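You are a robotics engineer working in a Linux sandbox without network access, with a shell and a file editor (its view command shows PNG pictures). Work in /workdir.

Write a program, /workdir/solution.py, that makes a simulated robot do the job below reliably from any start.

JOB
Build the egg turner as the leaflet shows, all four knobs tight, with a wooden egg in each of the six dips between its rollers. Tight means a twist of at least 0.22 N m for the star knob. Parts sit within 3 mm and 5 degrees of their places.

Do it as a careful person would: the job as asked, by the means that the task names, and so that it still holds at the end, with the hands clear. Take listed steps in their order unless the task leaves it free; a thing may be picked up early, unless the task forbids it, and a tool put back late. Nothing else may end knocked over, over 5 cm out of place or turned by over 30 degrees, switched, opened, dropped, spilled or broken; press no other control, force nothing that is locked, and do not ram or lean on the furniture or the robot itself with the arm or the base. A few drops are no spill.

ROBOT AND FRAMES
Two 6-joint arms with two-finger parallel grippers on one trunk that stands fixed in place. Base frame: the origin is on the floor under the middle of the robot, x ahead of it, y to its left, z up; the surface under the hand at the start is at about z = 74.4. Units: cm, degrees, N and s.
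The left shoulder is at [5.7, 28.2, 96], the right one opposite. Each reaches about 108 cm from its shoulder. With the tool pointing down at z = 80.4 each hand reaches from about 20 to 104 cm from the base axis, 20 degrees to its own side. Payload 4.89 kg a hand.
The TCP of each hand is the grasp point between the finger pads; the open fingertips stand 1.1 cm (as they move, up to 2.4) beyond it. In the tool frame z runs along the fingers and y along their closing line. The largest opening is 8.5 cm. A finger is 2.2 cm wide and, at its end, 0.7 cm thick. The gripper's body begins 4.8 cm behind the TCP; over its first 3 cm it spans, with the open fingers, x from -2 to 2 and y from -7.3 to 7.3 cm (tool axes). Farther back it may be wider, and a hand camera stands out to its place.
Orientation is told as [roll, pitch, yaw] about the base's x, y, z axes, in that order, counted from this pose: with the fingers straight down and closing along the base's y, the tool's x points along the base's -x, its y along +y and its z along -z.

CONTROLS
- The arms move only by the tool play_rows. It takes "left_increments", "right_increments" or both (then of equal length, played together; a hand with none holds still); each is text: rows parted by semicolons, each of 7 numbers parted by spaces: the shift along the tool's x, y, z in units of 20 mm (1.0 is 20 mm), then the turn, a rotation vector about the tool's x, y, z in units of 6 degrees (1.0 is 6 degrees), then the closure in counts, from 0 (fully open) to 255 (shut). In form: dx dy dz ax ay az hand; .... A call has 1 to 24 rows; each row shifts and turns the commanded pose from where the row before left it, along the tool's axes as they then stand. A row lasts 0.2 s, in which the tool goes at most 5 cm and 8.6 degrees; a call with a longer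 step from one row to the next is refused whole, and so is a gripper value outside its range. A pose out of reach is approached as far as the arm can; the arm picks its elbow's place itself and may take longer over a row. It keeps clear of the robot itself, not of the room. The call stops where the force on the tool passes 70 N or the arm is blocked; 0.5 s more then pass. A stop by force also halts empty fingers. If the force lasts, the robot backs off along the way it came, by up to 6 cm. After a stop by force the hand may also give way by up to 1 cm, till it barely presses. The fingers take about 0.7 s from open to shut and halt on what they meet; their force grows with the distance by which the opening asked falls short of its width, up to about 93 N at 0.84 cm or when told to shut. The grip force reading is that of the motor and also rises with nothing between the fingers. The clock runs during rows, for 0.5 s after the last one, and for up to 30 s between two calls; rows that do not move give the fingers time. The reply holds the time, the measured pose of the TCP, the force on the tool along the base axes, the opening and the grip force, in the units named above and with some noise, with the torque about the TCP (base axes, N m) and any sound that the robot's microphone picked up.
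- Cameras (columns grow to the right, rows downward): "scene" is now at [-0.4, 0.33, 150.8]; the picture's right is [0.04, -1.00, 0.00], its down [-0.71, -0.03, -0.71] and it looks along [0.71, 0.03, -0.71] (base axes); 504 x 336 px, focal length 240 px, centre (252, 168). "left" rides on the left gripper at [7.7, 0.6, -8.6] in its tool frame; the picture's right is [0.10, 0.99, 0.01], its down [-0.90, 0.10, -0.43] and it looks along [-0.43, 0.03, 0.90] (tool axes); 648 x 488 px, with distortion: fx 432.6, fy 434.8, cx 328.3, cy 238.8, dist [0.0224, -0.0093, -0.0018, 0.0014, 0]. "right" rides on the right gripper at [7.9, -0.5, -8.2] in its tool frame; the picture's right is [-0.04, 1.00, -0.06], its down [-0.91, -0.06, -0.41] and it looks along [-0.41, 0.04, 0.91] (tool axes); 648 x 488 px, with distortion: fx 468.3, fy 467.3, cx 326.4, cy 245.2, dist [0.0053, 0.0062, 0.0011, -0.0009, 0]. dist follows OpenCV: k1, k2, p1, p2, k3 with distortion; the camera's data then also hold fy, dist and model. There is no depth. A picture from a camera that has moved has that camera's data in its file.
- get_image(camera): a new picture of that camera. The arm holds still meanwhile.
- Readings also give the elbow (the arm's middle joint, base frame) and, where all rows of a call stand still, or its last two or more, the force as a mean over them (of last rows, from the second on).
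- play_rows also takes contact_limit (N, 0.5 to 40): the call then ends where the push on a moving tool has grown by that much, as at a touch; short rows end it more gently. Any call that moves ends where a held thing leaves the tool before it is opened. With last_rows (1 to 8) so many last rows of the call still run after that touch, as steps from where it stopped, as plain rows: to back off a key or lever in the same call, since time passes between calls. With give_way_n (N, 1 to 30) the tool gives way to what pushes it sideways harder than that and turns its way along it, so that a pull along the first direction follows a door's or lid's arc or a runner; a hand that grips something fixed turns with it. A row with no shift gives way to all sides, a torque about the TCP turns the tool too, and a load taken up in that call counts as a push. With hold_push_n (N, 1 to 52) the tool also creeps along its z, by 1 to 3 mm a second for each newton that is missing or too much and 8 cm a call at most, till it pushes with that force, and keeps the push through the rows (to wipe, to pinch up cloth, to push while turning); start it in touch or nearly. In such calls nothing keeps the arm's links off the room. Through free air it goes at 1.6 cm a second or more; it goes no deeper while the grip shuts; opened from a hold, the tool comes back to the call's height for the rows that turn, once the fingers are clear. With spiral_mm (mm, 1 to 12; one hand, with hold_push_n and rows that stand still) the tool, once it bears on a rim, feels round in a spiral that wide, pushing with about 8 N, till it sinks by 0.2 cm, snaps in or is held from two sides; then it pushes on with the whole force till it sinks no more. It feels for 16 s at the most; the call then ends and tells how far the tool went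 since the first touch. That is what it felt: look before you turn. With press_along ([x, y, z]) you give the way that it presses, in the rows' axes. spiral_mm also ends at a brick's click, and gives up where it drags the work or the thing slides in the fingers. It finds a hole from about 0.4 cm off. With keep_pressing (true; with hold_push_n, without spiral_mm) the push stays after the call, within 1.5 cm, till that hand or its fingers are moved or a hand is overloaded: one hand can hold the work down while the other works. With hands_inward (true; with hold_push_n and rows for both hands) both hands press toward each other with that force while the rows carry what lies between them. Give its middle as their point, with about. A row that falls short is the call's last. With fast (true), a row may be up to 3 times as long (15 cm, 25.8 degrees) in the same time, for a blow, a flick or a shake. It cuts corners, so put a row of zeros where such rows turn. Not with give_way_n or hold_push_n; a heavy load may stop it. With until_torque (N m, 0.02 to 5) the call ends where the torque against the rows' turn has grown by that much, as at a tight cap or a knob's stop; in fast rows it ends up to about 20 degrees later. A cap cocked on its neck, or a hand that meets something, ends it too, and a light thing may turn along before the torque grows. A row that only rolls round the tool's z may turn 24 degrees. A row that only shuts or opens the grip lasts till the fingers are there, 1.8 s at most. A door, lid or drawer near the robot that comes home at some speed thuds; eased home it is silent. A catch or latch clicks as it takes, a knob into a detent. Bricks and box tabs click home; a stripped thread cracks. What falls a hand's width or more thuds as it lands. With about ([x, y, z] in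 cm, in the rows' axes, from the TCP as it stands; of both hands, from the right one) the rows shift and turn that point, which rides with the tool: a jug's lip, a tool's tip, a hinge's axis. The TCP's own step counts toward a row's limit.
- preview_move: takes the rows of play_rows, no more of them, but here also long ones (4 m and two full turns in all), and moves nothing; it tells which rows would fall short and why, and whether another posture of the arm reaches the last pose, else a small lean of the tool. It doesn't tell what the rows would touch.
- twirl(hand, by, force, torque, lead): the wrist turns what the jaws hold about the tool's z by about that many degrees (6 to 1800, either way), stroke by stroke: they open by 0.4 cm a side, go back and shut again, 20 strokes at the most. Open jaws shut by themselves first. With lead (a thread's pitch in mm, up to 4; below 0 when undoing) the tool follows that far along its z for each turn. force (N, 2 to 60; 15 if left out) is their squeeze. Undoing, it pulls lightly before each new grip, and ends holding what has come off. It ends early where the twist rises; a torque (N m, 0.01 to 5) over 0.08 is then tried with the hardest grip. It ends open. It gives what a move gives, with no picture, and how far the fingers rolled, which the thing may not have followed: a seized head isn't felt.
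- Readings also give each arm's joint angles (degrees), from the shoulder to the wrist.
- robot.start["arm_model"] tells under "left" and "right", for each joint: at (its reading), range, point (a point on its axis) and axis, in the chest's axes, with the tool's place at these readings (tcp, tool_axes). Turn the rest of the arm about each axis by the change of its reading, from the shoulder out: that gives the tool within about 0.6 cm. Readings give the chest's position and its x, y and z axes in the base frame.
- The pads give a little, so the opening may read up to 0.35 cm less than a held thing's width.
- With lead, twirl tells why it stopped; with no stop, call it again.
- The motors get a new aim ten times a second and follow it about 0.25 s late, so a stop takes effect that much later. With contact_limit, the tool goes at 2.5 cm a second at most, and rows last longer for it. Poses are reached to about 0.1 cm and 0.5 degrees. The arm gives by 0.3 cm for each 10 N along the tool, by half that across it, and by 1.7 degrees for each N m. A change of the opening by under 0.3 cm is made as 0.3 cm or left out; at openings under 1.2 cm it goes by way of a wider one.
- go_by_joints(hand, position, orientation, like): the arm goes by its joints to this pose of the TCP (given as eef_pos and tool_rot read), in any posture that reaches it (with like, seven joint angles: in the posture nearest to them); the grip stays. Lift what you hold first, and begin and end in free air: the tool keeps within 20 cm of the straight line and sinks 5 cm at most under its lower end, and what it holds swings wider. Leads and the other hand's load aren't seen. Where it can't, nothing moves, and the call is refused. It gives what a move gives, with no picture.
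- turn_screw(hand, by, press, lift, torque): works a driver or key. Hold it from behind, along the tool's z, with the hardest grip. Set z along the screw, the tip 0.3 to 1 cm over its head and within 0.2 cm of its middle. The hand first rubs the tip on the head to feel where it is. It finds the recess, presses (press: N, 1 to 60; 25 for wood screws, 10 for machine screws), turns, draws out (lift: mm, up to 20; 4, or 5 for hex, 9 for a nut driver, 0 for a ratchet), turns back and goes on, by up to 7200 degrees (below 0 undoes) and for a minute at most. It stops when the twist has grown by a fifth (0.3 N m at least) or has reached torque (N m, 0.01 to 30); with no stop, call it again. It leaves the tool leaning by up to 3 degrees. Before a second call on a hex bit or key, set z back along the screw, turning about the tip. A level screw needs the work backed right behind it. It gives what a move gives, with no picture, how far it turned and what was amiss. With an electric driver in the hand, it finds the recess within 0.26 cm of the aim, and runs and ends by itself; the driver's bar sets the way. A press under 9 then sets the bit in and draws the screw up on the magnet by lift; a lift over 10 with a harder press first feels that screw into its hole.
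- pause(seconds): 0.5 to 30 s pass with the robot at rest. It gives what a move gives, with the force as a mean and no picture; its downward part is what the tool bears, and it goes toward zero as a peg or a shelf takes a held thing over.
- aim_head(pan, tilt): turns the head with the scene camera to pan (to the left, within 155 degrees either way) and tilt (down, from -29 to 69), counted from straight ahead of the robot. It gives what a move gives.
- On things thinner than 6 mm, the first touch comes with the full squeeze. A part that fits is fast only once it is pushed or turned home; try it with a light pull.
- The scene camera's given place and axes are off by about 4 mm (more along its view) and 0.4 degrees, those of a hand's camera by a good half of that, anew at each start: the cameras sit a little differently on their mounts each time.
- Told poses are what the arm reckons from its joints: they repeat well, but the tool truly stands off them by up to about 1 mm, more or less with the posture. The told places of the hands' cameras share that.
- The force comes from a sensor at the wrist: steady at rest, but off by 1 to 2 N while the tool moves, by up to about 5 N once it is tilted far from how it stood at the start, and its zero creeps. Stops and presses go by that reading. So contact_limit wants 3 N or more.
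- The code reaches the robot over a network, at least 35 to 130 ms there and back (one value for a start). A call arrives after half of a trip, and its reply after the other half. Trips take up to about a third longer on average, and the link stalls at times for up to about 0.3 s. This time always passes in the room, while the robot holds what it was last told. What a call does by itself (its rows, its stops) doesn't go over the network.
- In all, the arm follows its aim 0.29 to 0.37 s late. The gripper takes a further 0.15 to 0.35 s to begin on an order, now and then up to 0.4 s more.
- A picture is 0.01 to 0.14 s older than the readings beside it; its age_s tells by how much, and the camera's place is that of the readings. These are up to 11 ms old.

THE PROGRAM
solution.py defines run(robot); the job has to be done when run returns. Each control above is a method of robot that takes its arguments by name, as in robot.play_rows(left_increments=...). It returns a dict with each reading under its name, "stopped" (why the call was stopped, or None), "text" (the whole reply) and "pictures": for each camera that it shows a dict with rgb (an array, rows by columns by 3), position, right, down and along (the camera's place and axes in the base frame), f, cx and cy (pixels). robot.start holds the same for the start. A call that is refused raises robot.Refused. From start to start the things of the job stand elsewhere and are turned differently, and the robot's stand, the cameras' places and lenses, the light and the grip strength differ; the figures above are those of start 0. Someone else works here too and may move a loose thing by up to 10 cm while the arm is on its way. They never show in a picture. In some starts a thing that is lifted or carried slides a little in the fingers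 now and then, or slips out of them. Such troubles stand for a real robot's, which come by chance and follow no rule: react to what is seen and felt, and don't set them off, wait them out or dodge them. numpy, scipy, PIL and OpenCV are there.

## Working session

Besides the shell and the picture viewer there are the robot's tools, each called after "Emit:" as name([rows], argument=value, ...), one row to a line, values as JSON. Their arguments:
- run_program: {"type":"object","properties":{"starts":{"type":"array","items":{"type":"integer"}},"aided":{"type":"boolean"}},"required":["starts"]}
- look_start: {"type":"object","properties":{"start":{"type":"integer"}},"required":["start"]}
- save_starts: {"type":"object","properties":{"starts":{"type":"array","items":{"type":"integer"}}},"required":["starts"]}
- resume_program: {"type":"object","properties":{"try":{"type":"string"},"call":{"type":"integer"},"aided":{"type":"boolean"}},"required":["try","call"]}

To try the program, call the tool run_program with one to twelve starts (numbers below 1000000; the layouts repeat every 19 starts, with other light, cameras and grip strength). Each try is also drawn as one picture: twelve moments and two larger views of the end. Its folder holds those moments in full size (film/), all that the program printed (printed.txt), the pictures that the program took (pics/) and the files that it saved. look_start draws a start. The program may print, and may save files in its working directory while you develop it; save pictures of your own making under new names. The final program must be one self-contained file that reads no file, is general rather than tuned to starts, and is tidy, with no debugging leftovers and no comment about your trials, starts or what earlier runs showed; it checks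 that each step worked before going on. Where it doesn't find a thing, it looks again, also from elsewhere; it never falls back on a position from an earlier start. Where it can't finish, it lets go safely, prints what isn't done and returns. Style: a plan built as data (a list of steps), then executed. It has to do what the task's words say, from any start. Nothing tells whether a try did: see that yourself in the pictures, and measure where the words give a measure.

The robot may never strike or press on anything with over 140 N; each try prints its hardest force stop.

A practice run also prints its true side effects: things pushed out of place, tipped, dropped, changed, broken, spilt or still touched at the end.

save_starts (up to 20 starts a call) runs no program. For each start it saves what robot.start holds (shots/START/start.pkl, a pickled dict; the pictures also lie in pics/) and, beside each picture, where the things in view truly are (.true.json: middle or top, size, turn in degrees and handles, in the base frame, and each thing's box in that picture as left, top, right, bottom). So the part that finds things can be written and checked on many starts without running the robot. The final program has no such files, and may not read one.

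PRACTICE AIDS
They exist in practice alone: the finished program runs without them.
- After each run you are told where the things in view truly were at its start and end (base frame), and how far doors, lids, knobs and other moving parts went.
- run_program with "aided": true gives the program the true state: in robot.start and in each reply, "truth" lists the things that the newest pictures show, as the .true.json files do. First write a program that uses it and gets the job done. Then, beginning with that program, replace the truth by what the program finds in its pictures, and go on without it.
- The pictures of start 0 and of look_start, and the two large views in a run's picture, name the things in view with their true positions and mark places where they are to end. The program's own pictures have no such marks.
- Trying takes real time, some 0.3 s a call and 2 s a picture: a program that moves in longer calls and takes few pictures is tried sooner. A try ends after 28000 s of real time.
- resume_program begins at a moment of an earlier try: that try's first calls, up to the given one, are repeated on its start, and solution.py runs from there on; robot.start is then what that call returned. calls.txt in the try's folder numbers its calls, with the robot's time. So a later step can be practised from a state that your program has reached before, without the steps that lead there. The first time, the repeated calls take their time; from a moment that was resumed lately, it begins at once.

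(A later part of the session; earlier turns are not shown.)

View /workdir/tmp/m0.png

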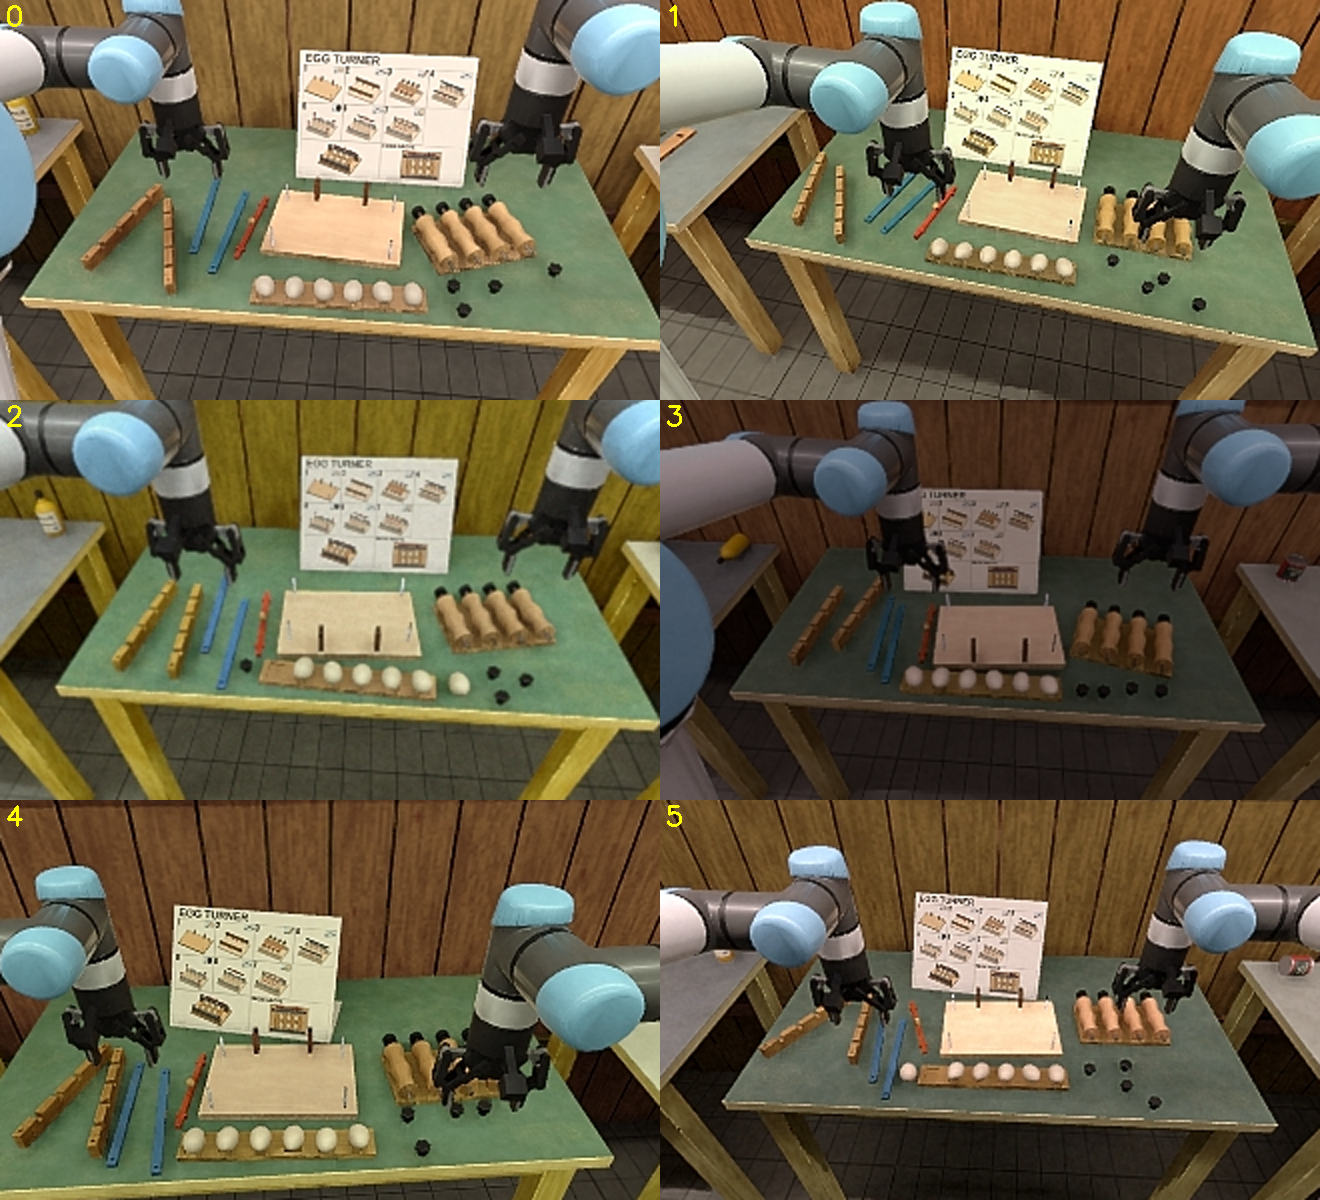

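View /workdir/tmp/m1.png

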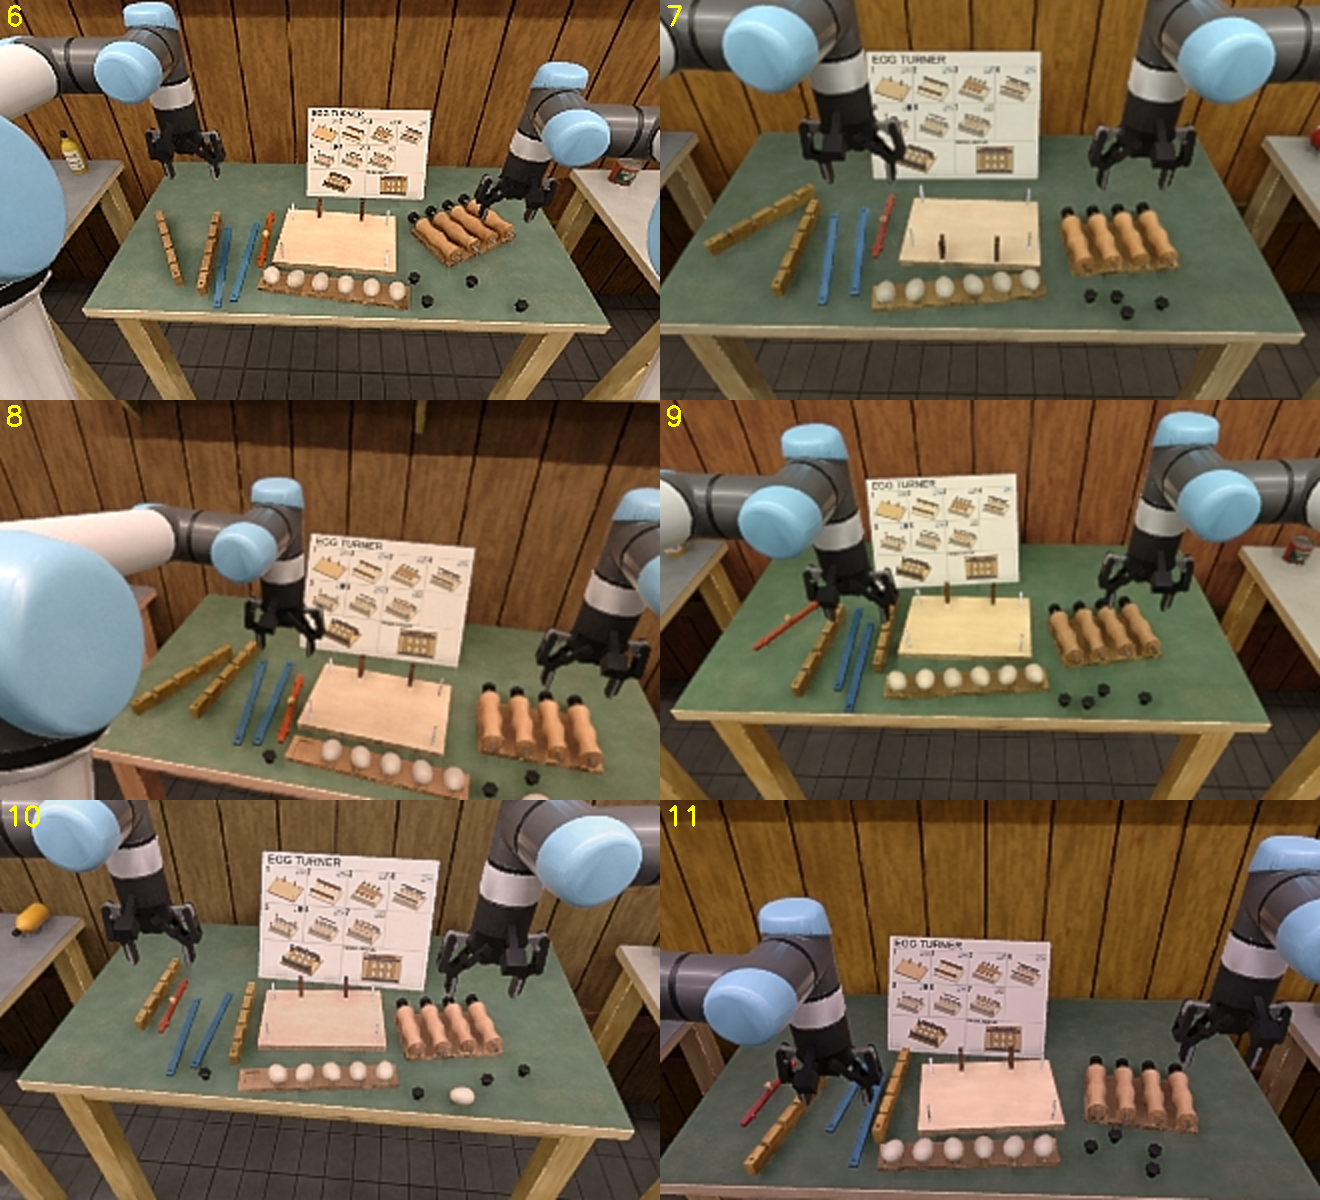

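View /workdir/tmp/m2.png

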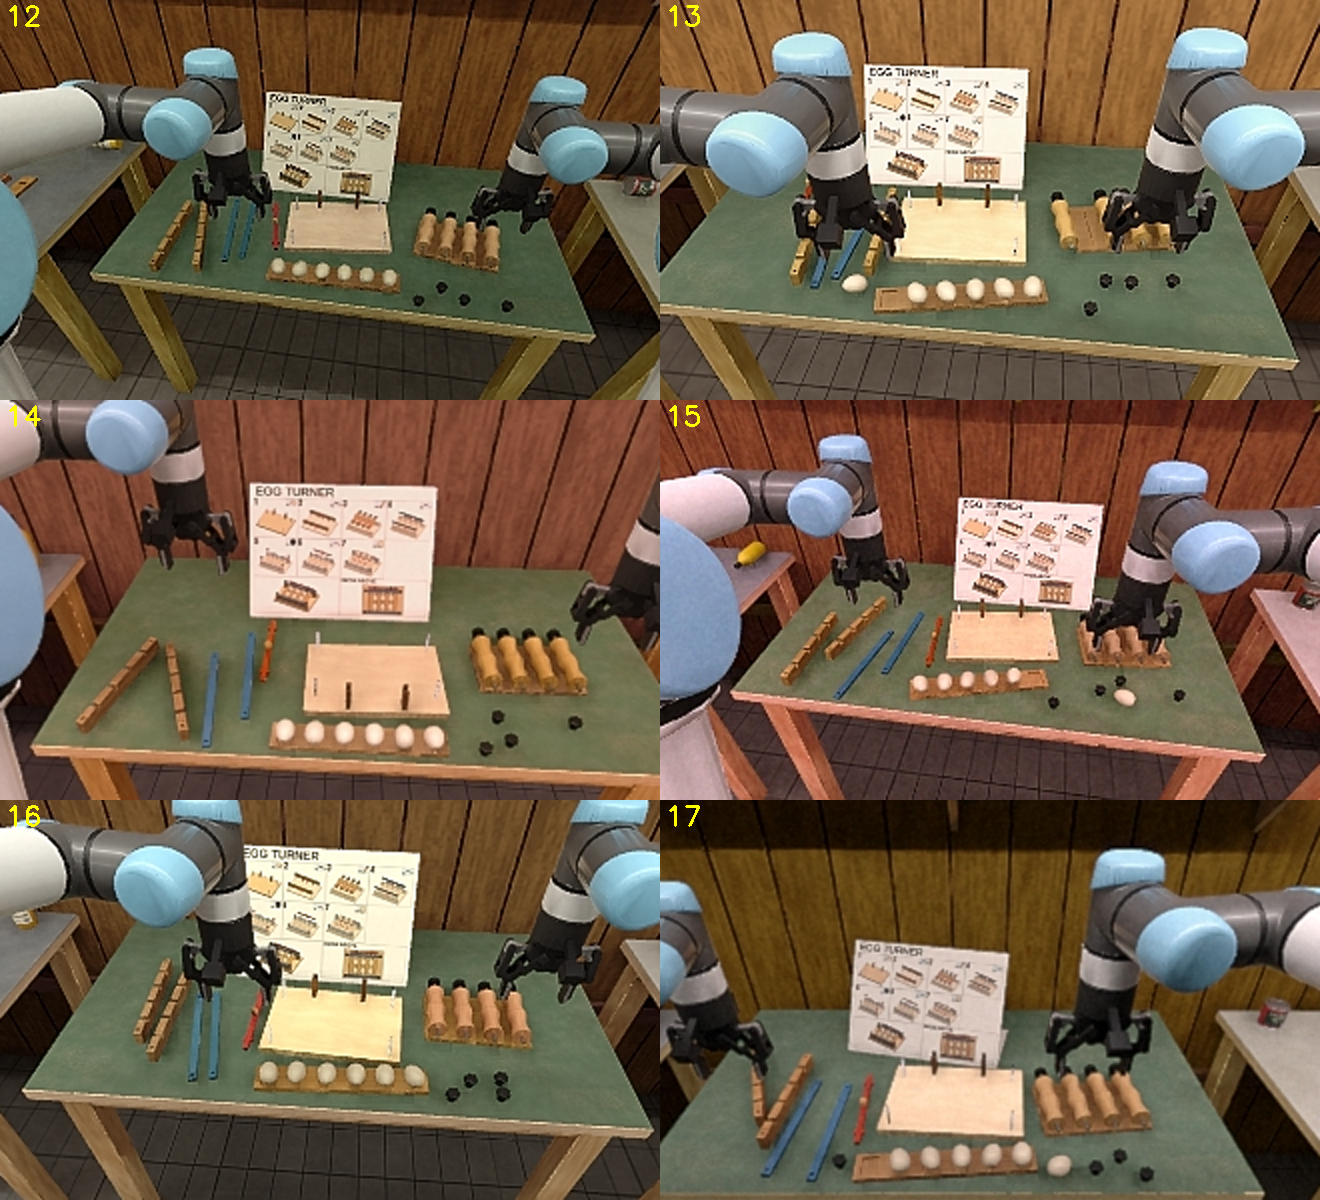

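```bash
cd /workdir; cat > tmp/lib0.py <<'E'
import numpy as np, pickle, cv2
from scipy.spatial.transform import Rotation as Rot
R0=np.diag([-1.,1.,-1.])
def ori(roll=0,pitch=0,yaw=0):
    return Rot.from_euler('xyz',[roll,pitch,yaw],degrees=True).as_matrix()@R0
class Bot:
    def __init__(s,robot):
        s.r=robot; s.last=robot.start; s.grip={'left':0,'right':0}; s.n=0
    def pose(s,h):
        return np.array(s.last[h+'_eef_pos'],float), ori(*s.last[h+'_tool_rot'])
    def rows(s,h,p,R,grip=None,step=4.5,ang=8,p0=None,Ra=None):
        if p0 is None: p0,Ra=s.pose(h)
        if R is None: R=Ra
        if grip is not None: s.grip[h]=grip
        rv=Rot.from_matrix(Ra.T@R).as_rotvec(degrees=True)
        d=np.array(p)-p0
        n=max(1,int(np.ceil(max(np.linalg.norm(d)/step,np.linalg.norm(rv)/ang))))
        out=[];Rc=Ra
        for i in range(n):
            out.append(list(Rc.T@d/n/2)+list(rv/n/6)+[s.grip[h]])
            Rc=Rc@Rot.from_rotvec(rv/n,degrees=True).as_matrix()
        return out
    def play(s,h,rows,**k):
        for i in range(0,len(rows),24):
            t='; '.join(' '.join('%.4f'%v for v in r[:6])+' %d'%r[6] for r in rows[i:i+24])
            s.last=s.r.play_rows(**{h+'_increments':t},**k)
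            if s.last['stopped']: print('STOP',s.last['stopped']); break
        return s.last
    def move(s,h,p,R=None,grip=None,step=4.5,**k):
        return s.play(h,s.rows(h,p,R,grip,step),**k)
    def pic(s,cam,name):
        o=s.r.get_image(camera=cam); s.last=o
        p=dict(o['pictures'][cam]); p['truth']=o.get('truth'); p['read']={k:v for k,v in o.items() if k not in('pictures','truth')}
        pickle.dump(p,open(name+'.pkl','wb'))
        return p
E
python3 - <<'E'
import pickle,numpy as np
d=pickle.load(open('/workdir/shots/0/start.pkl','rb'))['pictures']['scene']
def ray(u,v): return d['along']+d['right']*(u-d['cx'])/d['f']+d['down']*(v-d['cy'])/d['f']
for u,v in [(238,129),(322,134)]:
    r=ray(u,v); print(d['position']+r*(74.4-d['position'][2])/r[2])
for u,v in [(240,65),(329,68)]:
  for x in (107,112,117):
    r=ray(u,v); print(d['position']+r*(x-d['position'][0])/r[0])
E
```

```text
[104.85690538  12.10878397  74.4       ]
[102.23374021 -32.22248497  74.4       ]
[107.          10.01745261 107.58920481]
[112.          10.46845133 105.57752905]
[117.          10.91945006 103.5658533 ]
[107.         -29.39768194 106.91499475]
[112.         -30.78165224 104.87193119]
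[117.         -32.16562253 102.82886763]
```

```bash
cd /workdir; cat tmp/lib0.py > solution.py; cat >> solution.py <<'E'
def run(robot):
    b=Bot(robot)
    print(robot.start.get('truth'))
    o=b.move('right',[80,-10,100],ori(0,-42,0)); print(o['text']); print(list(o.keys()), list(o['pictures'].keys()))
    b.pic('right','leaf0')
    for i,(y,z) in enumerate([(1,102),(-10,102),(-21,102),(1,92),(-10,92),(-20,88),(0,86)]):
        o=b.move('right',[92,y,z],ori(0,-42,0)); print(o['right_eef_pos'],o['right_tool_rot'],o['clock'])
        b.pic('right','leaf%d'%(i+1))
    b.move('right',[70,-20,105],ori(0,0,0))
E
```

```text
(no output)
```

Emit:
run_program(starts=[0], aided=true)

```text
start 0: the program crashed; ended at 2 s after 2 calls; force stops 0; side effects: none; picture: runs/003_start0/film.png
truly, at the start (base frame, cm): turner base board middle [85.4, 1.0, 78.0], turned -97.0 degrees; notched rail middle [83.2, 50.5, 76.1], turned -17.0 degrees; blue keeper strip middle [89.8, 33.1, 74.9], turned 1.0 degrees; notched rail middle [77.3, 38.6, 76.1], turned 16.0 degrees; blue keeper strip middle [83.9, 26.0, 74.9], turned -6.0 degrees; red push bar middle [85.2, 21.0, 76.0], turned -10.0 degrees; beech roller middle [80.7, -21.3, 77.1], turned -73.0 degrees; beech roller middle [82.6, -27.3, 77.1], turned -73.0 degrees; beech roller middle [84.4, -33.2, 77.1], turned -73.0 degrees; beech roller middle [86.2, -39.2, 77.1], turned -73.0 degrees; white wooden egg middle [64.5, 15.0, 76.9], turned 110.0 degrees; white wooden egg middle [64.4, 9.1, 76.9], turned 89.0 degrees; white wooden egg middle [64.3, 3.1, 76.9], turned -66.0 degrees; white wooden egg middle [64.1, -3.0, 76.9], turned -96.0 degrees; white wooden egg middle [64.0, -9.0, 76.9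], turned 109.0 degrees; white wooden egg middle [63.8, -15.0, 76.9], turned -88.0 degrees
truly, at the end (base frame, cm): turner base board middle [85.4, 1.0, 78.0], turned -97.0 degrees; notched rail middle [83.2, 50.5, 76.1], turned -17.0 degrees; blue keeper strip middle [89.8, 33.1, 74.9], turned 1.0 degrees; notched rail middle [77.3, 38.6, 76.1], turned 16.0 degrees; blue keeper strip middle [83.9, 26.0, 74.9], turned -6.0 degrees; red push bar middle [85.2, 21.0, 76.0], turned -10.0 degrees; beech roller middle [80.7, -21.3, 77.1], turned -73.0 degrees; beech roller middle [82.6, -27.3, 77.1], turned -73.0 degrees; beech roller middle [84.4, -33.2, 77.1], turned -73.0 degrees; beech roller middle [86.2, -39.2, 77.1], turned -73.0 degrees; white wooden egg middle [64.5, 15.0, 76.9], turned 110.0 degrees; white wooden egg middle [64.4, 9.1, 76.9], turned 89.0 degrees; white wooden egg middle [64.3, 3.1, 76.9], turned -66.0 degrees; white wooden egg middle [64.1, -3.0, 76.9], turned -96.0 degrees; white wooden egg middle [64.0, -9.0, 76.9], turned 109.0 degrees; white wooden egg middle [63.8, -15.0, 76.9], turned -88.0 degrees
': 3, 'foot_top_z': [74.8, 78.9]}, {'name': 'white wooden egg', 'centre': [64.1, -3.0, 76.9], 'size': [3.8, 5.1, 3.8], 'yaw': -96.0, 'tilt': 4, 'foot_top_z': [74.8, 78.9]}, {'name': 'white wooden egg', 'centre': [64.0, -9.0, 76.9], 'size': [3.8, 5.1, 3.8], 'yaw': 109.0, 'tilt': 4, 'foot_top_z': [74.8, 78.9]}, {'name': 'white wooden egg', 'centre': [63.8, -15.0, 76.9], 'size': [3.8, 5.1, 3.8], 'yaw': -88.0, 'tilt': 4, 'foot_top_z': [74.8, 78.9]}]
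clock: 1.9
left_eef_pos: [70.17, 27.07, 100.85]
left_tool_rot: [0.0, -0.1, 0.0]
left_ft_force: [-0.1, -0.1, -0.1]
left_ft_torque: [0.03, -0.01, 0.0]
left_grip_width: 8.52
left_grasp_force: 0.1
left_joint angles: [1.4, 23.0, 0.0, 81.9, 105.0, 90.0, 1.4]
left_elbow: [22.6, 40.88, 135.1]
right_eef_pos: [79.97, -9.97, 100.03]
right_tool_rot: [-0.3, -41.6, 0.0]
right_ft_force: [1.4, 0.7, 2.2]
right_ft_torque: [0.0, 0.35, -0.04]
right_grip_width: 8.52
right_grasp_force: 0.1
right_joint angles: [17.4, 33.4, 0.0, 87.0, 160.6, 101.8, 13.2]
right_elbow: [28.11, -34.3, 131.51]
right joints allow a turn about the tool's z of: [160.0, -180.0]
chest position: [-0.02, 0.02, 96.01]
chest axes: [[1.0, 0.0001, -0.0001], [-0.0001, 1.0, -0.0001], [0.0001, 0.0001, 1.0]]
head pan, tilt: [2.3, 45.1]
['stopped', 'text', 'clock', 'left_eef_pos', 'left_tool_rot', 'left_ft_force', 'left_ft_torque', 'left_grip_width', 'left_grasp_force', 'left_joint angles', 'left_elbow', 'right_eef_pos', 'right_tool_rot', 'right_ft_force', 'right_ft_torque', 'right_grip_width', 'right_grasp_force', 'right_joint angles', 'right_elbow', "right joints allow a turn about the tool's z of", 'chest position', 'chest axes', 'head pan, tilt', 'truth', 'pictures'] []
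Traceback (most recent call last):
  File "solution.py", line 42, in run
    o=b.move('right',[92,y,z],ori(0,-42,0)); print(o['right_eef_pos'],o['right_tool_rot'],o['clock'])
  File "solution.py", line 30, in move
    return s.play(h,s.rows(h,p,R,grip,step),**k)
                    ~~~~~~^^^^^^^^^^^^^^^^^
  File "solution.py", line 12, in rows
    if p0 is None: p0,Ra=s.pose(h)
                         ~~~~~~^^^
  File "solution.py", line 10, in pose
    return np.array(s.last[h+'_eef_pos'],float), ori(*s.last[h+'_tool_rot'])
                    ~~~~~~^^^^^^^^^^^^^^
KeyError: 'right_eef_pos'
```

```bash
cd /workdir; sed -i "s/o=s.r.get_image(camera=cam); s.last=o/o=s.r.get_image(camera=cam)/; s/for k,v in o.items() if k not in('pictures','truth')/for k,v in s.last.items() if k not in('pictures','truth')/" tmp/lib0.py solution.py; sed -i "/print(robot.start.get('truth'))/d" solution.py
```

```text
(no output)
```

Emit:
run_program(starts=[0], aided=true)

```text
start 0: the program ran to its end; ended at 16 s after 17 calls; force stops 0; side effects: none; picture: runs/004_start0/film.png
truly, at the start (base frame, cm): turner base board middle [85.4, 1.0, 78.0], turned -97.0 degrees; notched rail middle [83.2, 50.5, 76.1], turned -17.0 degrees; blue keeper strip middle [89.8, 33.1, 74.9], turned 1.0 degrees; notched rail middle [77.3, 38.6, 76.1], turned 16.0 degrees; blue keeper strip middle [83.9, 26.0, 74.9], turned -6.0 degrees; red push bar middle [85.2, 21.0, 76.0], turned -10.0 degrees; beech roller middle [80.7, -21.3, 77.1], turned -73.0 degrees; beech roller middle [82.6, -27.3, 77.1], turned -73.0 degrees; beech roller middle [84.4, -33.2, 77.1], turned -73.0 degrees; beech roller middle [86.2, -39.2, 77.1], turned -73.0 degrees; white wooden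 egg middle [64.5, 15.0, 76.9], turned 110.0 degrees; white wooden egg middle [64.4, 9.1, 76.9], turned 89.0 degrees; white wooden egg middle [64.3, 3.1, 76.9], turned -66.0 degrees; white wooden egg middle [64.1, -3.0, 76.9], turned -96.0 degrees; white wooden egg middle [64.0, -9.0, 76.9], turned 109.0 degrees; white wooden egg middle [63.8, -15.0, 76.9], turned -88.0 degrees
truly, at the end (base frame, cm): turner base board middle [85.4, 1.0, 78.0], turned -97.0 degrees; notched rail middle [83.2, 50.5, 76.1], turned -17.0 degrees; blue keeper strip middle [89.8, 33.1, 74.9], turned 1.0 degrees; notched rail middle [77.3, 38.6, 76.1], turned 16.0 degrees; blue keeper strip middle [83.9, 26.0, 74.9], turned -6.0 degrees; red push bar middle [85.2, 21.0, 76.0], turned -10.0 degrees; beech roller middle [80.7, -21.3, 77.1], turned -73.0 degrees; beech roller middle [82.6, -27.3, 77.1], turned -73.0 degrees; beech roller middle [84.4, -33.2, 77.1], turned -73.0 degrees; beech roller middle [86.2, -39.2, 77.1], turned -73.0 degrees; white wooden egg middle [64.5, 15.0, 76.9], turned 110.0 degrees; white wooden egg middle [64.4, 9.1, 76.9], turned 89.0 degrees; white wooden egg middle [64.3, 3.1, 76.9], turned -66.0 degrees; white wooden egg middle [64.1, -3.0, 76.9], turned -96.0 degrees; white wooden egg middle [64.0, -9.0, 76.9], turned 109.0 degrees; white wooden egg middle [63.8, -15.0, 76.9], turned -88.0 degrees
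clock: 1.9
left_eef_pos: [70.17, 27.05, 100.84]
left_tool_rot: [0.0, -0.1, 0.0]
left_ft_force: [0.2, 0.2, -0.2]
left_ft_torque: [-0.03, 0.02, -0.01]
left_grip_width: 8.52
left_grasp_force: 0.1
left_joint angles: [1.4, 23.0, 0.0, 81.9, 105.0, 90.0, 1.4]
left_elbow: [22.6, 40.88, 135.1]
right_eef_pos: [79.9, -10.03, 100.01]
right_tool_rot: [0.1, -41.6, -0.3]
right_ft_force: [1.2, 0.6, 1.8]
right_ft_torque: [0.01, 0.3, -0.03]
right_grip_width: 8.52
right_grasp_force: 0.1
right_joint angles: [17.3, 33.3, 0.0, 87.2, 160.7, 101.5, 13.3]
right_elbow: [28.11, -34.4, 131.51]
right joints allow a turn about the tool's z of: [160.0, -180.0]
chest position: [-0.03, 0.02, 96.01]
chest axes: [[1.0, 0.0001, 0.0], [-0.0001, 1.0, -0.0001], [0.0, 0.0001, 1.0]]
head pan, tilt: [2.3, 45.1]
['stopped', 'text', 'clock', 'left_eef_pos', 'left_tool_rot', 'left_ft_force', 'left_ft_torque', 'left_grip_width', 'left_grasp_force', 'left_joint angles', 'left_elbow', 'right_eef_pos', 'right_tool_rot', 'right_ft_force', 'right_ft_torque', 'right_grip_width', 'right_grasp_force', 'right_joint angles', 'right_elbow', "right joints allow a turn about the tool's z of", 'chest position', 'chest axes', 'head pan, tilt', 'truth', 'pictures'] []
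[91.94, 1.09, 101.98] [0.1, -42.1, 0.2] 3.6
[92.01, -10.0, 102.08] [-0.4, -42.5, 0.2] 5.0
[92.01, -21.01, 102.02] [0.2, -42.0, -0.2] 6.4
[91.98, 0.97, 91.95] [0.0, -41.9, -0.2] 8.4
[92.04, -9.97, 92.0] [0.2, -42.0, 0.2] 10.1
[91.99, -20.07, 88.06] [0.3, -42.1, -0.1] 11.6
[92.02, 0.02, 85.9] [-0.5, -41.8, 0.2] 13.4
```

```bash
cd /workdir; ls runs/004_start0 runs/004_start0/pics; cat runs/004_start0/calls.txt | cut -c1-200; python3 -c "
import pickle,cv2,numpy as np
L=[pickle.load(open(f'runs/004_start0/leaf{i}.pkl','rb'))['rgb'][::-1,::-1,::-1] for i in range(8)]
cv2.imwrite('tmp/a.png',np.vstack([np.hstack(L[0:2]),np.hstack(L[2:4])]))
cv2.imwrite('tmp/b.png',np.vstack([np.hstack(L[4:6]),np.hstack(L[6:8])]))
"
```

```text
runs/004_start0:
calls.txt
film
film.png
leaf0.pkl
leaf1.pkl
leaf2.pkl
leaf3.pkl
leaf4.pkl
leaf5.pkl
leaf6.pkl
leaf7.pkl
pics
printed.txt
solution.py

runs/004_start0/pics:
000_left.json
000_left.png
000_right.json
000_right.png
000_scene.json
000_scene.png
002_right.json
002_right.png
004_right.json
004_right.png
006_right.json
006_right.png
009_right.json
009_right.png
011_right.json
011_right.png
014_right.json
014_right.png
016_right.json
016_right.png
018_right.json
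018_right.png
1 1.9 s play_rows
2 2.0 s get_image
3 3.6 s play_rows
4 3.6 s get_image
5 5.0 s play_rows
6 5.0 s get_image
7 6.4 s play_rows
8 6.5 s get_image
9 8.4 s play_rows
10 8.5 s get_image
11 10.1 s play_rows
12 10.2 s get_image
13 11.6 s play_rows
14 11.6 s get_image
15 13.4 s play_rows
16 13.4 s get_image
17 15.8 s play_rows
```

View /workdir/tmp/a.png

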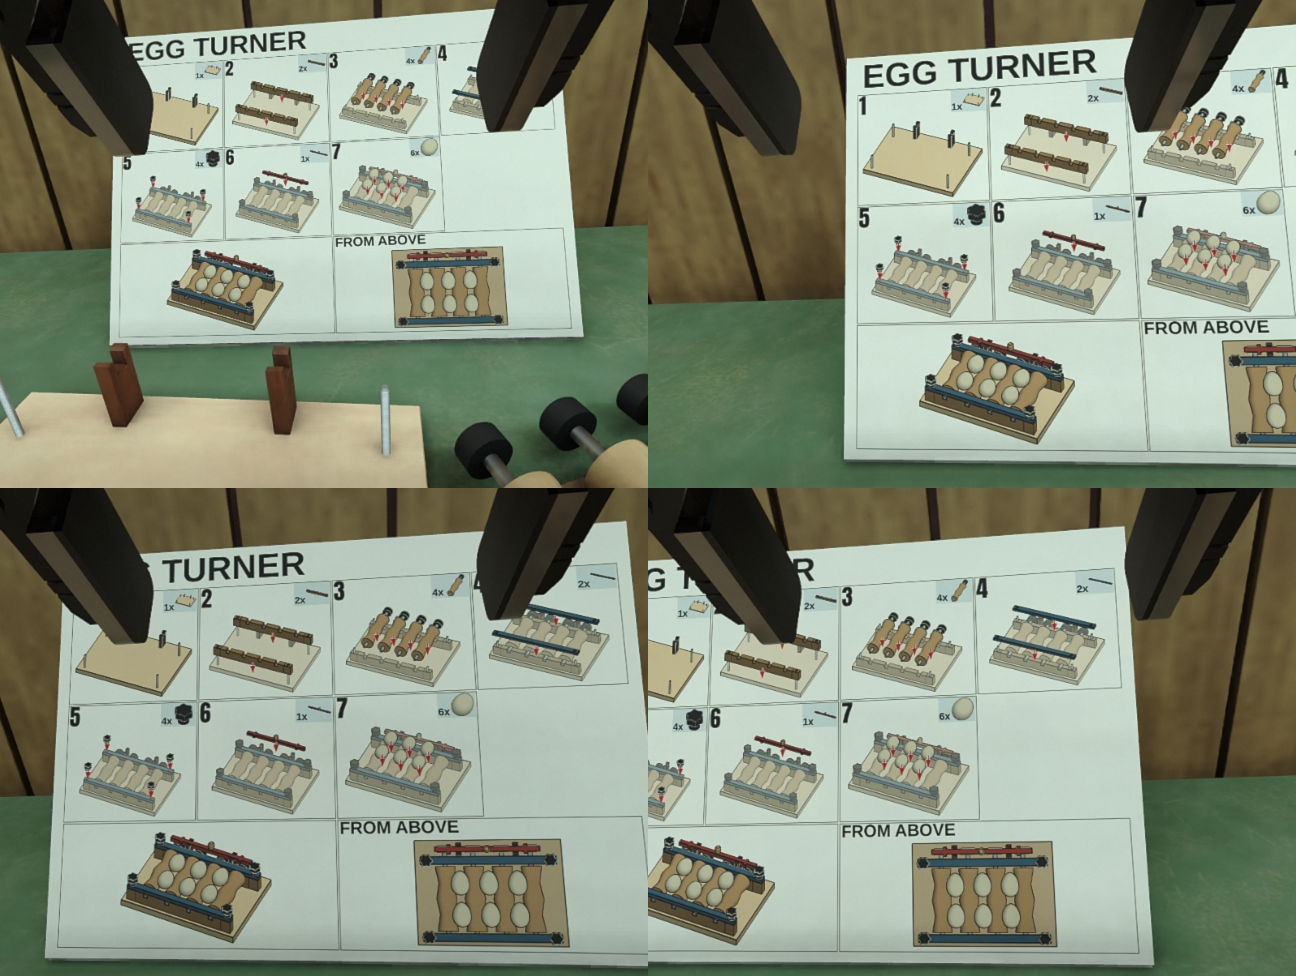

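View /workdir/tmp/b.png

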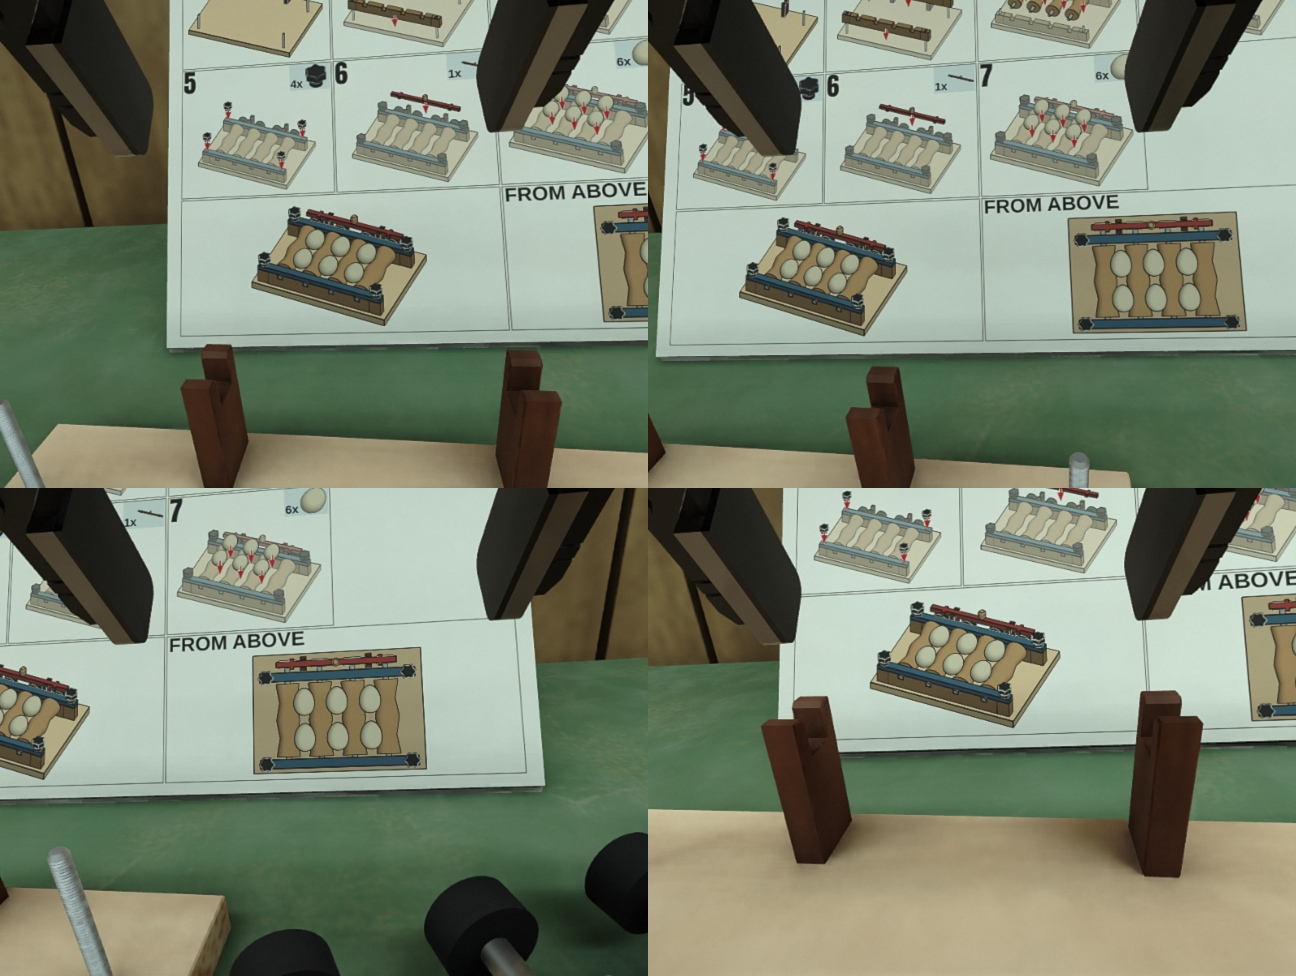

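View /workdir/runs/004_start0/film.png

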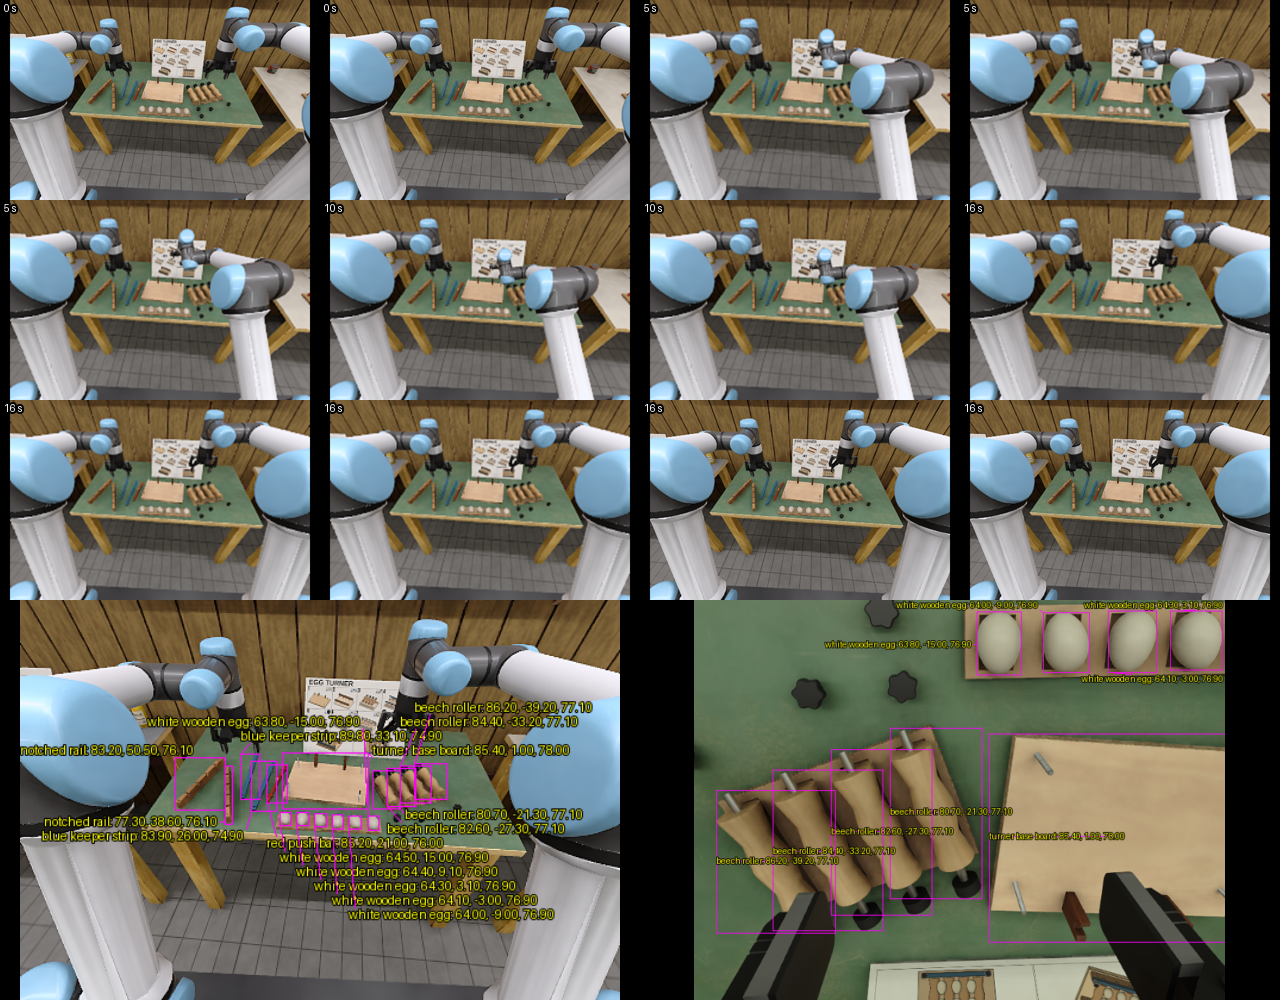

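```bash
cd /workdir; cat >> tmp/lib0.py <<'E'
    def camrel(s,h):
        p=s.r.start['pictures'][h]; P=np.array(s.r.start[h+'_eef_pos']); R=ori(*s.r.start[h+'_tool_rot'])
        return R.T@(p['position']-P), R.T@np.array([p['right'],p['down'],p['along']]).T
    def lookpose(s,h,target,dist,R,v=-0.12):
        c,A=s.camrel(h); d=A@np.array([0,v,1.]); d/=np.linalg.norm(d)
        return np.array(target)-R@(c+dist*d)
    def look(s,h,target,dist,R,name,v=-0.12):
        p=s.lookpose(h,target,dist,R,v)
        o=s.move(h,p,R); print(name,p.round(1),o[h+'_eef_pos'],o[h+'_tool_rot'],o[h+'_joint angles'])
        return s.pic(h,name)
E
cat tmp/lib0.py > solution.py; cat >> solution.py <<'E'
def run(robot):
    b=Bot(robot)
    b.move('right',[92,-18,92],ori(0,-42,0))
    b.move('right',[101,-20,84],ori(0,-50,0)); b.pic('right','lf_above')
    b.move('right',[98,-18,90],ori(0,-50,0))
    b.move('right',[102,0,90],ori(0,-50,0))
    b.move('right',[103,0,86.5],ori(0,-45,0)); b.pic('right','lf_iso')
    b.move('right',[104,-6,95],ori(0,-50,0)); b.pic('right','lf_6')
    b.move('right',[106,-8,102],ori(0,-50,0)); b.pic('right','lf_2')
    b.move('right',[85,-10,105],ori(0,0,0))
    b.look('right',[85.4,1,76],38,ori(0,18,0),'base_top')
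    b.look('right',[85.4,1,76],38,ori(0,-10,0),'base_1')
    b.look('right',[85.4,1,76],36,ori(0,0,90),'base_2')
    b.look('right',[92,-7,79],19,ori(0,0,90),'base_3')
    b.look('right',[83.5,-30,77],30,ori(0,18,17),'roll_top')
    b.look('right',[86.2,-39.2,77],22,ori(0,0,107),'roll_1')
    b.look('right',[86.2,-39.2,77],22,ori(0,-35,107),'roll_2')
    b.look('right',[83.5,-30,77],30,ori(0,0,17),'roll_3')
    b.look('right',[66.5,-23,75.5],18,ori(0,18,0),'knob_top')
    b.look('right',[66.5,-23,75.5],18,ori(0,-35,0),'knob_1')
    b.look('right',[64,-12,77],20,ori(0,0,0),'egg_1')
    b.look('right',[64,-12,77],20,ori(0,18,0),'egg_top')
    b.move('right',[60,-30,105],ori(0,0,0))
    b.look('left',[85.2,21,76],24,ori(0,18,-100),'bar_top')
    b.look('left',[85.2,21,76],24,ori(0,-30,-100),'bar_1')
    b.look('left',[77.3,38.6,76],27,ori(0,18,-74),'rail_top')
    b.look('left',[77.3,38.6,76],27,ori(0,-30,-74),'rail_1')
    b.look('left',[66.5,35.6,77],18,ori(0,18,-74),'rail_2')
    b.look('left',[66.5,35.6,77],18,ori(0,-25,-74),'rail_3')
    b.look('left',[73,27,75],18,ori(0,18,-74),'strip_1')
    b.look('left',[73,27,75],20,ori(0,-25,0),'strip_2')
    b.move('left',[60,30,105],ori(0,0,0))
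E
```

```text
(no output)
```

Emit:
run_program(starts=[0], aided=true)

```text
start 0: the program ran to its end; ended at 60 s after 54 calls; force stops 0; side effects: none; picture: runs/005_start0/film.png
truly, at the start (base frame, cm): turner base board middle [85.4, 1.0, 78.0], turned -97.0 degrees; notched rail middle [83.2, 50.5, 76.1], turned -17.0 degrees; blue keeper strip middle [89.8, 33.1, 74.9], turned 1.0 degrees; notched rail middle [77.3, 38.6, 76.1], turned 16.0 degrees; blue keeper strip middle [83.9, 26.0, 74.9], turned -6.0 degrees; red push bar middle [85.2, 21.0, 76.0], turned -10.0 degrees; beech roller middle [80.7, -21.3, 77.1], turned -73.0 degrees; beech roller middle [82.6, -27.3, 77.1], turned -73.0 degrees; beech roller middle [84.4, -33.2, 77.1], turned -73.0 degrees; beech roller middle [86.2, -39.2, 77.1], turned -73.0 degrees; white wooden egg middle [64.5, 15.0, 76.9], turned 110.0 degrees; white wooden egg middle [64.4, 9.1, 76.9], turned 89.0 degrees; white wooden egg middle [64.3, 3.1, 76.9], turned -66.0 degrees; white wooden egg middle [64.1, -3.0, 76.9], turned -96.0 degrees; white wooden egg middle [64.0, -9.0, 76.9], turned 109.0 degrees; white wooden egg middle [63.8, -15.0, 76.9], turned -88.0 degrees
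truly, at the end (base frame, cm): turner base board middle [85.4, 1.0, 78.0], turned -97.0 degrees; notched rail middle [83.2, 50.5, 76.1], turned -17.0 degrees; blue keeper strip middle [89.8, 33.1, 74.9], turned 1.0 degrees; notched rail middle [77.3, 38.6, 76.1], turned 16.0 degrees; blue keeper strip middle [83.9, 26.0, 74.9], turned -6.0 degrees; red push bar middle [93.8, 18.2, 76.0], turned -9.0 degrees; beech roller middle [80.7, -21.3, 77.1], turned -73.0 degrees; beech roller middle [82.6, -27.3, 77.1], turned -73.0 degrees; beech roller middle [84.4, -33.2, 77.1], turned -73.0 degrees; beech roller middle [86.2, -39.2, 77.1], turned -73.0 degrees; white wooden egg middle [64.5, 15.0, 76.9], turned 110.0 degrees; white wooden egg middle [64.4, 9.1, 76.9], turned 89.0 degrees; white wooden egg middle [64.3, 3.1, 76.9], turned -66.0 degrees; white wooden egg middle [64.1, -3.0, 76.9], turned -96.0 degrees; white wooden egg middle [64.0, -9.0, 76.9], turned 109.0 degrees; white wooden egg middle [63.8, -15.0, 76.9], turned -88.0 degrees
base_top [ 90.6  -0.3 103.7] [85.14, -9.78, 105.02] [0.1, 0.4, 0.2] [13.1, 63.2, 0.0, 5.6, 68.5, 89.8, 12.9]
base_1 [ 77.   -0.3 102.9] [76.97, -0.39, 102.92] [0.0, -10.0, -0.4] [22.1, 42.2, 0.0, 51.2, 102.6, 93.8, 22.2]
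base_2 [ 86.6  -2.  102. ] [84.41, -1.68, 102.08] [-1.7, -2.1, 71.6] [18.3, 66.8, 0.0, 3.7, 73.1, 89.4, -53.2]
base_3 [92.4 -4.9 88.9] [85.8, -2.4, 99.53] [-1.7, -2.0, 75.0] [17.5, 68.6, 0.0, 3.9, 75.0, 89.2, -57.4]
roll_top [ 88.7 -29.4  96.7] [86.78, -13.73, 98.3] [1.2, 5.9, 50.9] [11.1, 68.9, 0.0, 3.2, 66.8, 92.8, -39.6]
roll_1 [ 86.4 -37.9  89.7] [86.4, -37.77, 89.75] [0.1, -0.3, 107.0] [-6.7, 48.1, 0.0, 57.3, 105.2, 89.7, -113.7]
roll_2 [ 88.6 -45.1  88.1] [88.56, -45.15, 88.19] [-0.1, -34.6, 107.3] [-19.4, 65.4, 0.0, 27.1, 70.3, 62.8, -132.0]
roll_3 [ 82.6 -31.3  97.3] [82.64, -31.24, 97.3] [0.1, -0.2, 16.7] [-2.1, 40.4, 0.0, 59.7, 100.2, 89.8, -18.8]
knob_top [ 71.6 -23.4  83.2] [71.5, -23.48, 83.29] [-0.2, 17.9, 0.1] [4.1, 43.8, 0.0, 72.4, 98.3, 89.0, 3.8]
knob_1 [ 63.4 -23.4  84.2] [63.36, -23.41, 84.2] [0.1, -34.8, -0.1] [6.7, 27.9, 0.0, 125.9, 188.4, 93.7, 5.6]
egg_1 [ 65.8 -12.5  87.8] [65.88, -12.47, 87.83] [0.1, 0.2, -0.2] [14.6, 31.1, 0.0, 90.2, 121.1, 89.9, 14.8]
egg_top [ 69.1 -12.5  86.7] [69.05, -12.53, 86.62] [0.0, 17.8, 0.2] [12.6, 43.3, 0.0, 68.1, 93.9, 86.3, 11.9]
bar_top [83.4 16.9 89.5] [83.37, 16.84, 89.41] [-0.1, 18.1, -100.0] [13.9, 52.3, 0.0, 51.5, 102.5, 108.0, -85.9]
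bar_1 [85.4 28.1 88.3] [85.37, 28.22, 88.31] [-0.1, -29.8, -99.9] [-8.1, 51.1, 0.0, 56.1, 97.1, 61.8, -110.5]
rail_top [77.4 34.1 92.5] [77.37, 34.21, 92.48] [0.0, 17.5, -74.2] [1.1, 38.7, 0.0, 70.2, 103.6, 106.8, -72.3]
rail_1 [73.6 47.3 90.2] [73.62, 47.18, 90.17] [-0.1, -30.0, -74.0] [-26.3, 30.7, 0.0, 90.6, 115.4, 60.6, -101.8]
rail_2 [66.8 31.1 84.5] [66.88, 31.08, 84.46] [0.2, 18.2, -73.7] [4.3, 32.3, 0.0, 94.3, 120.2, 107.1, -68.5]
rail_3 [65.1 37.1 85.5] [65.05, 37.09, 85.49] [-0.2, -24.8, -73.9] [-18.6, 23.3, 0.0, 110.9, 132.9, 65.3, -92.8]
strip_1 [73.3 22.5 82.5] [73.27, 22.4, 82.49] [0.1, 17.8, -74.1] [10.7, 43.6, 0.0, 76.7, 112.2, 105.9, -62.2]
strip_2 [69.8 26.  84.9] [69.83, 26.01, 84.92] [-0.1, -24.8, 0.0] [2.7, 29.0, 0.0, 112.0, 165.8, 91.1, 2.5]
```

```bash
cd /workdir; cat > tmp/mm.py <<'E'
import pickle,cv2,numpy as np,sys
run=sys.argv[1]; out=sys.argv[2]; names=sys.argv[3:]
import glob
run=glob.glob(f'/workdir/runs/{run}*')[0]
L=[]
for n in names:
    try: im=pickle.load(open(f'{run}/{n}.pkl','rb'))['rgb'][::-1,::-1,::-1].copy()
    except FileNotFoundError:
        f=glob.glob(f'{run}/pics/{n}*.png')[0]; im=cv2.imread(f)
        im=cv2.resize(im,(648,488)) if 'scene' in f else im[::-1,::-1].copy()
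    cv2.putText(im,n,(250,20),0,0.6,(0,255,255),2); L.append(im)
c=2 if len(L)<=4 else 3
while len(L)%c: L.append(L[0]*0)
cv2.imwrite('/workdir/tmp/'+out,np.vstack([np.hstack(L[i:i+c]) for i in range(0,len(L),c)]))
E
python3 tmp/mm.py 005 a.png lf_above lf_iso lf_6 lf_2; python3 tmp/mm.py 005 b.png base_1 roll_1 roll_2 knob_top knob_1 egg_top; python3 tmp/mm.py 005 c.png bar_top bar_1 rail_top rail_1 rail_2 strip_1
```

```text
(no output)
```

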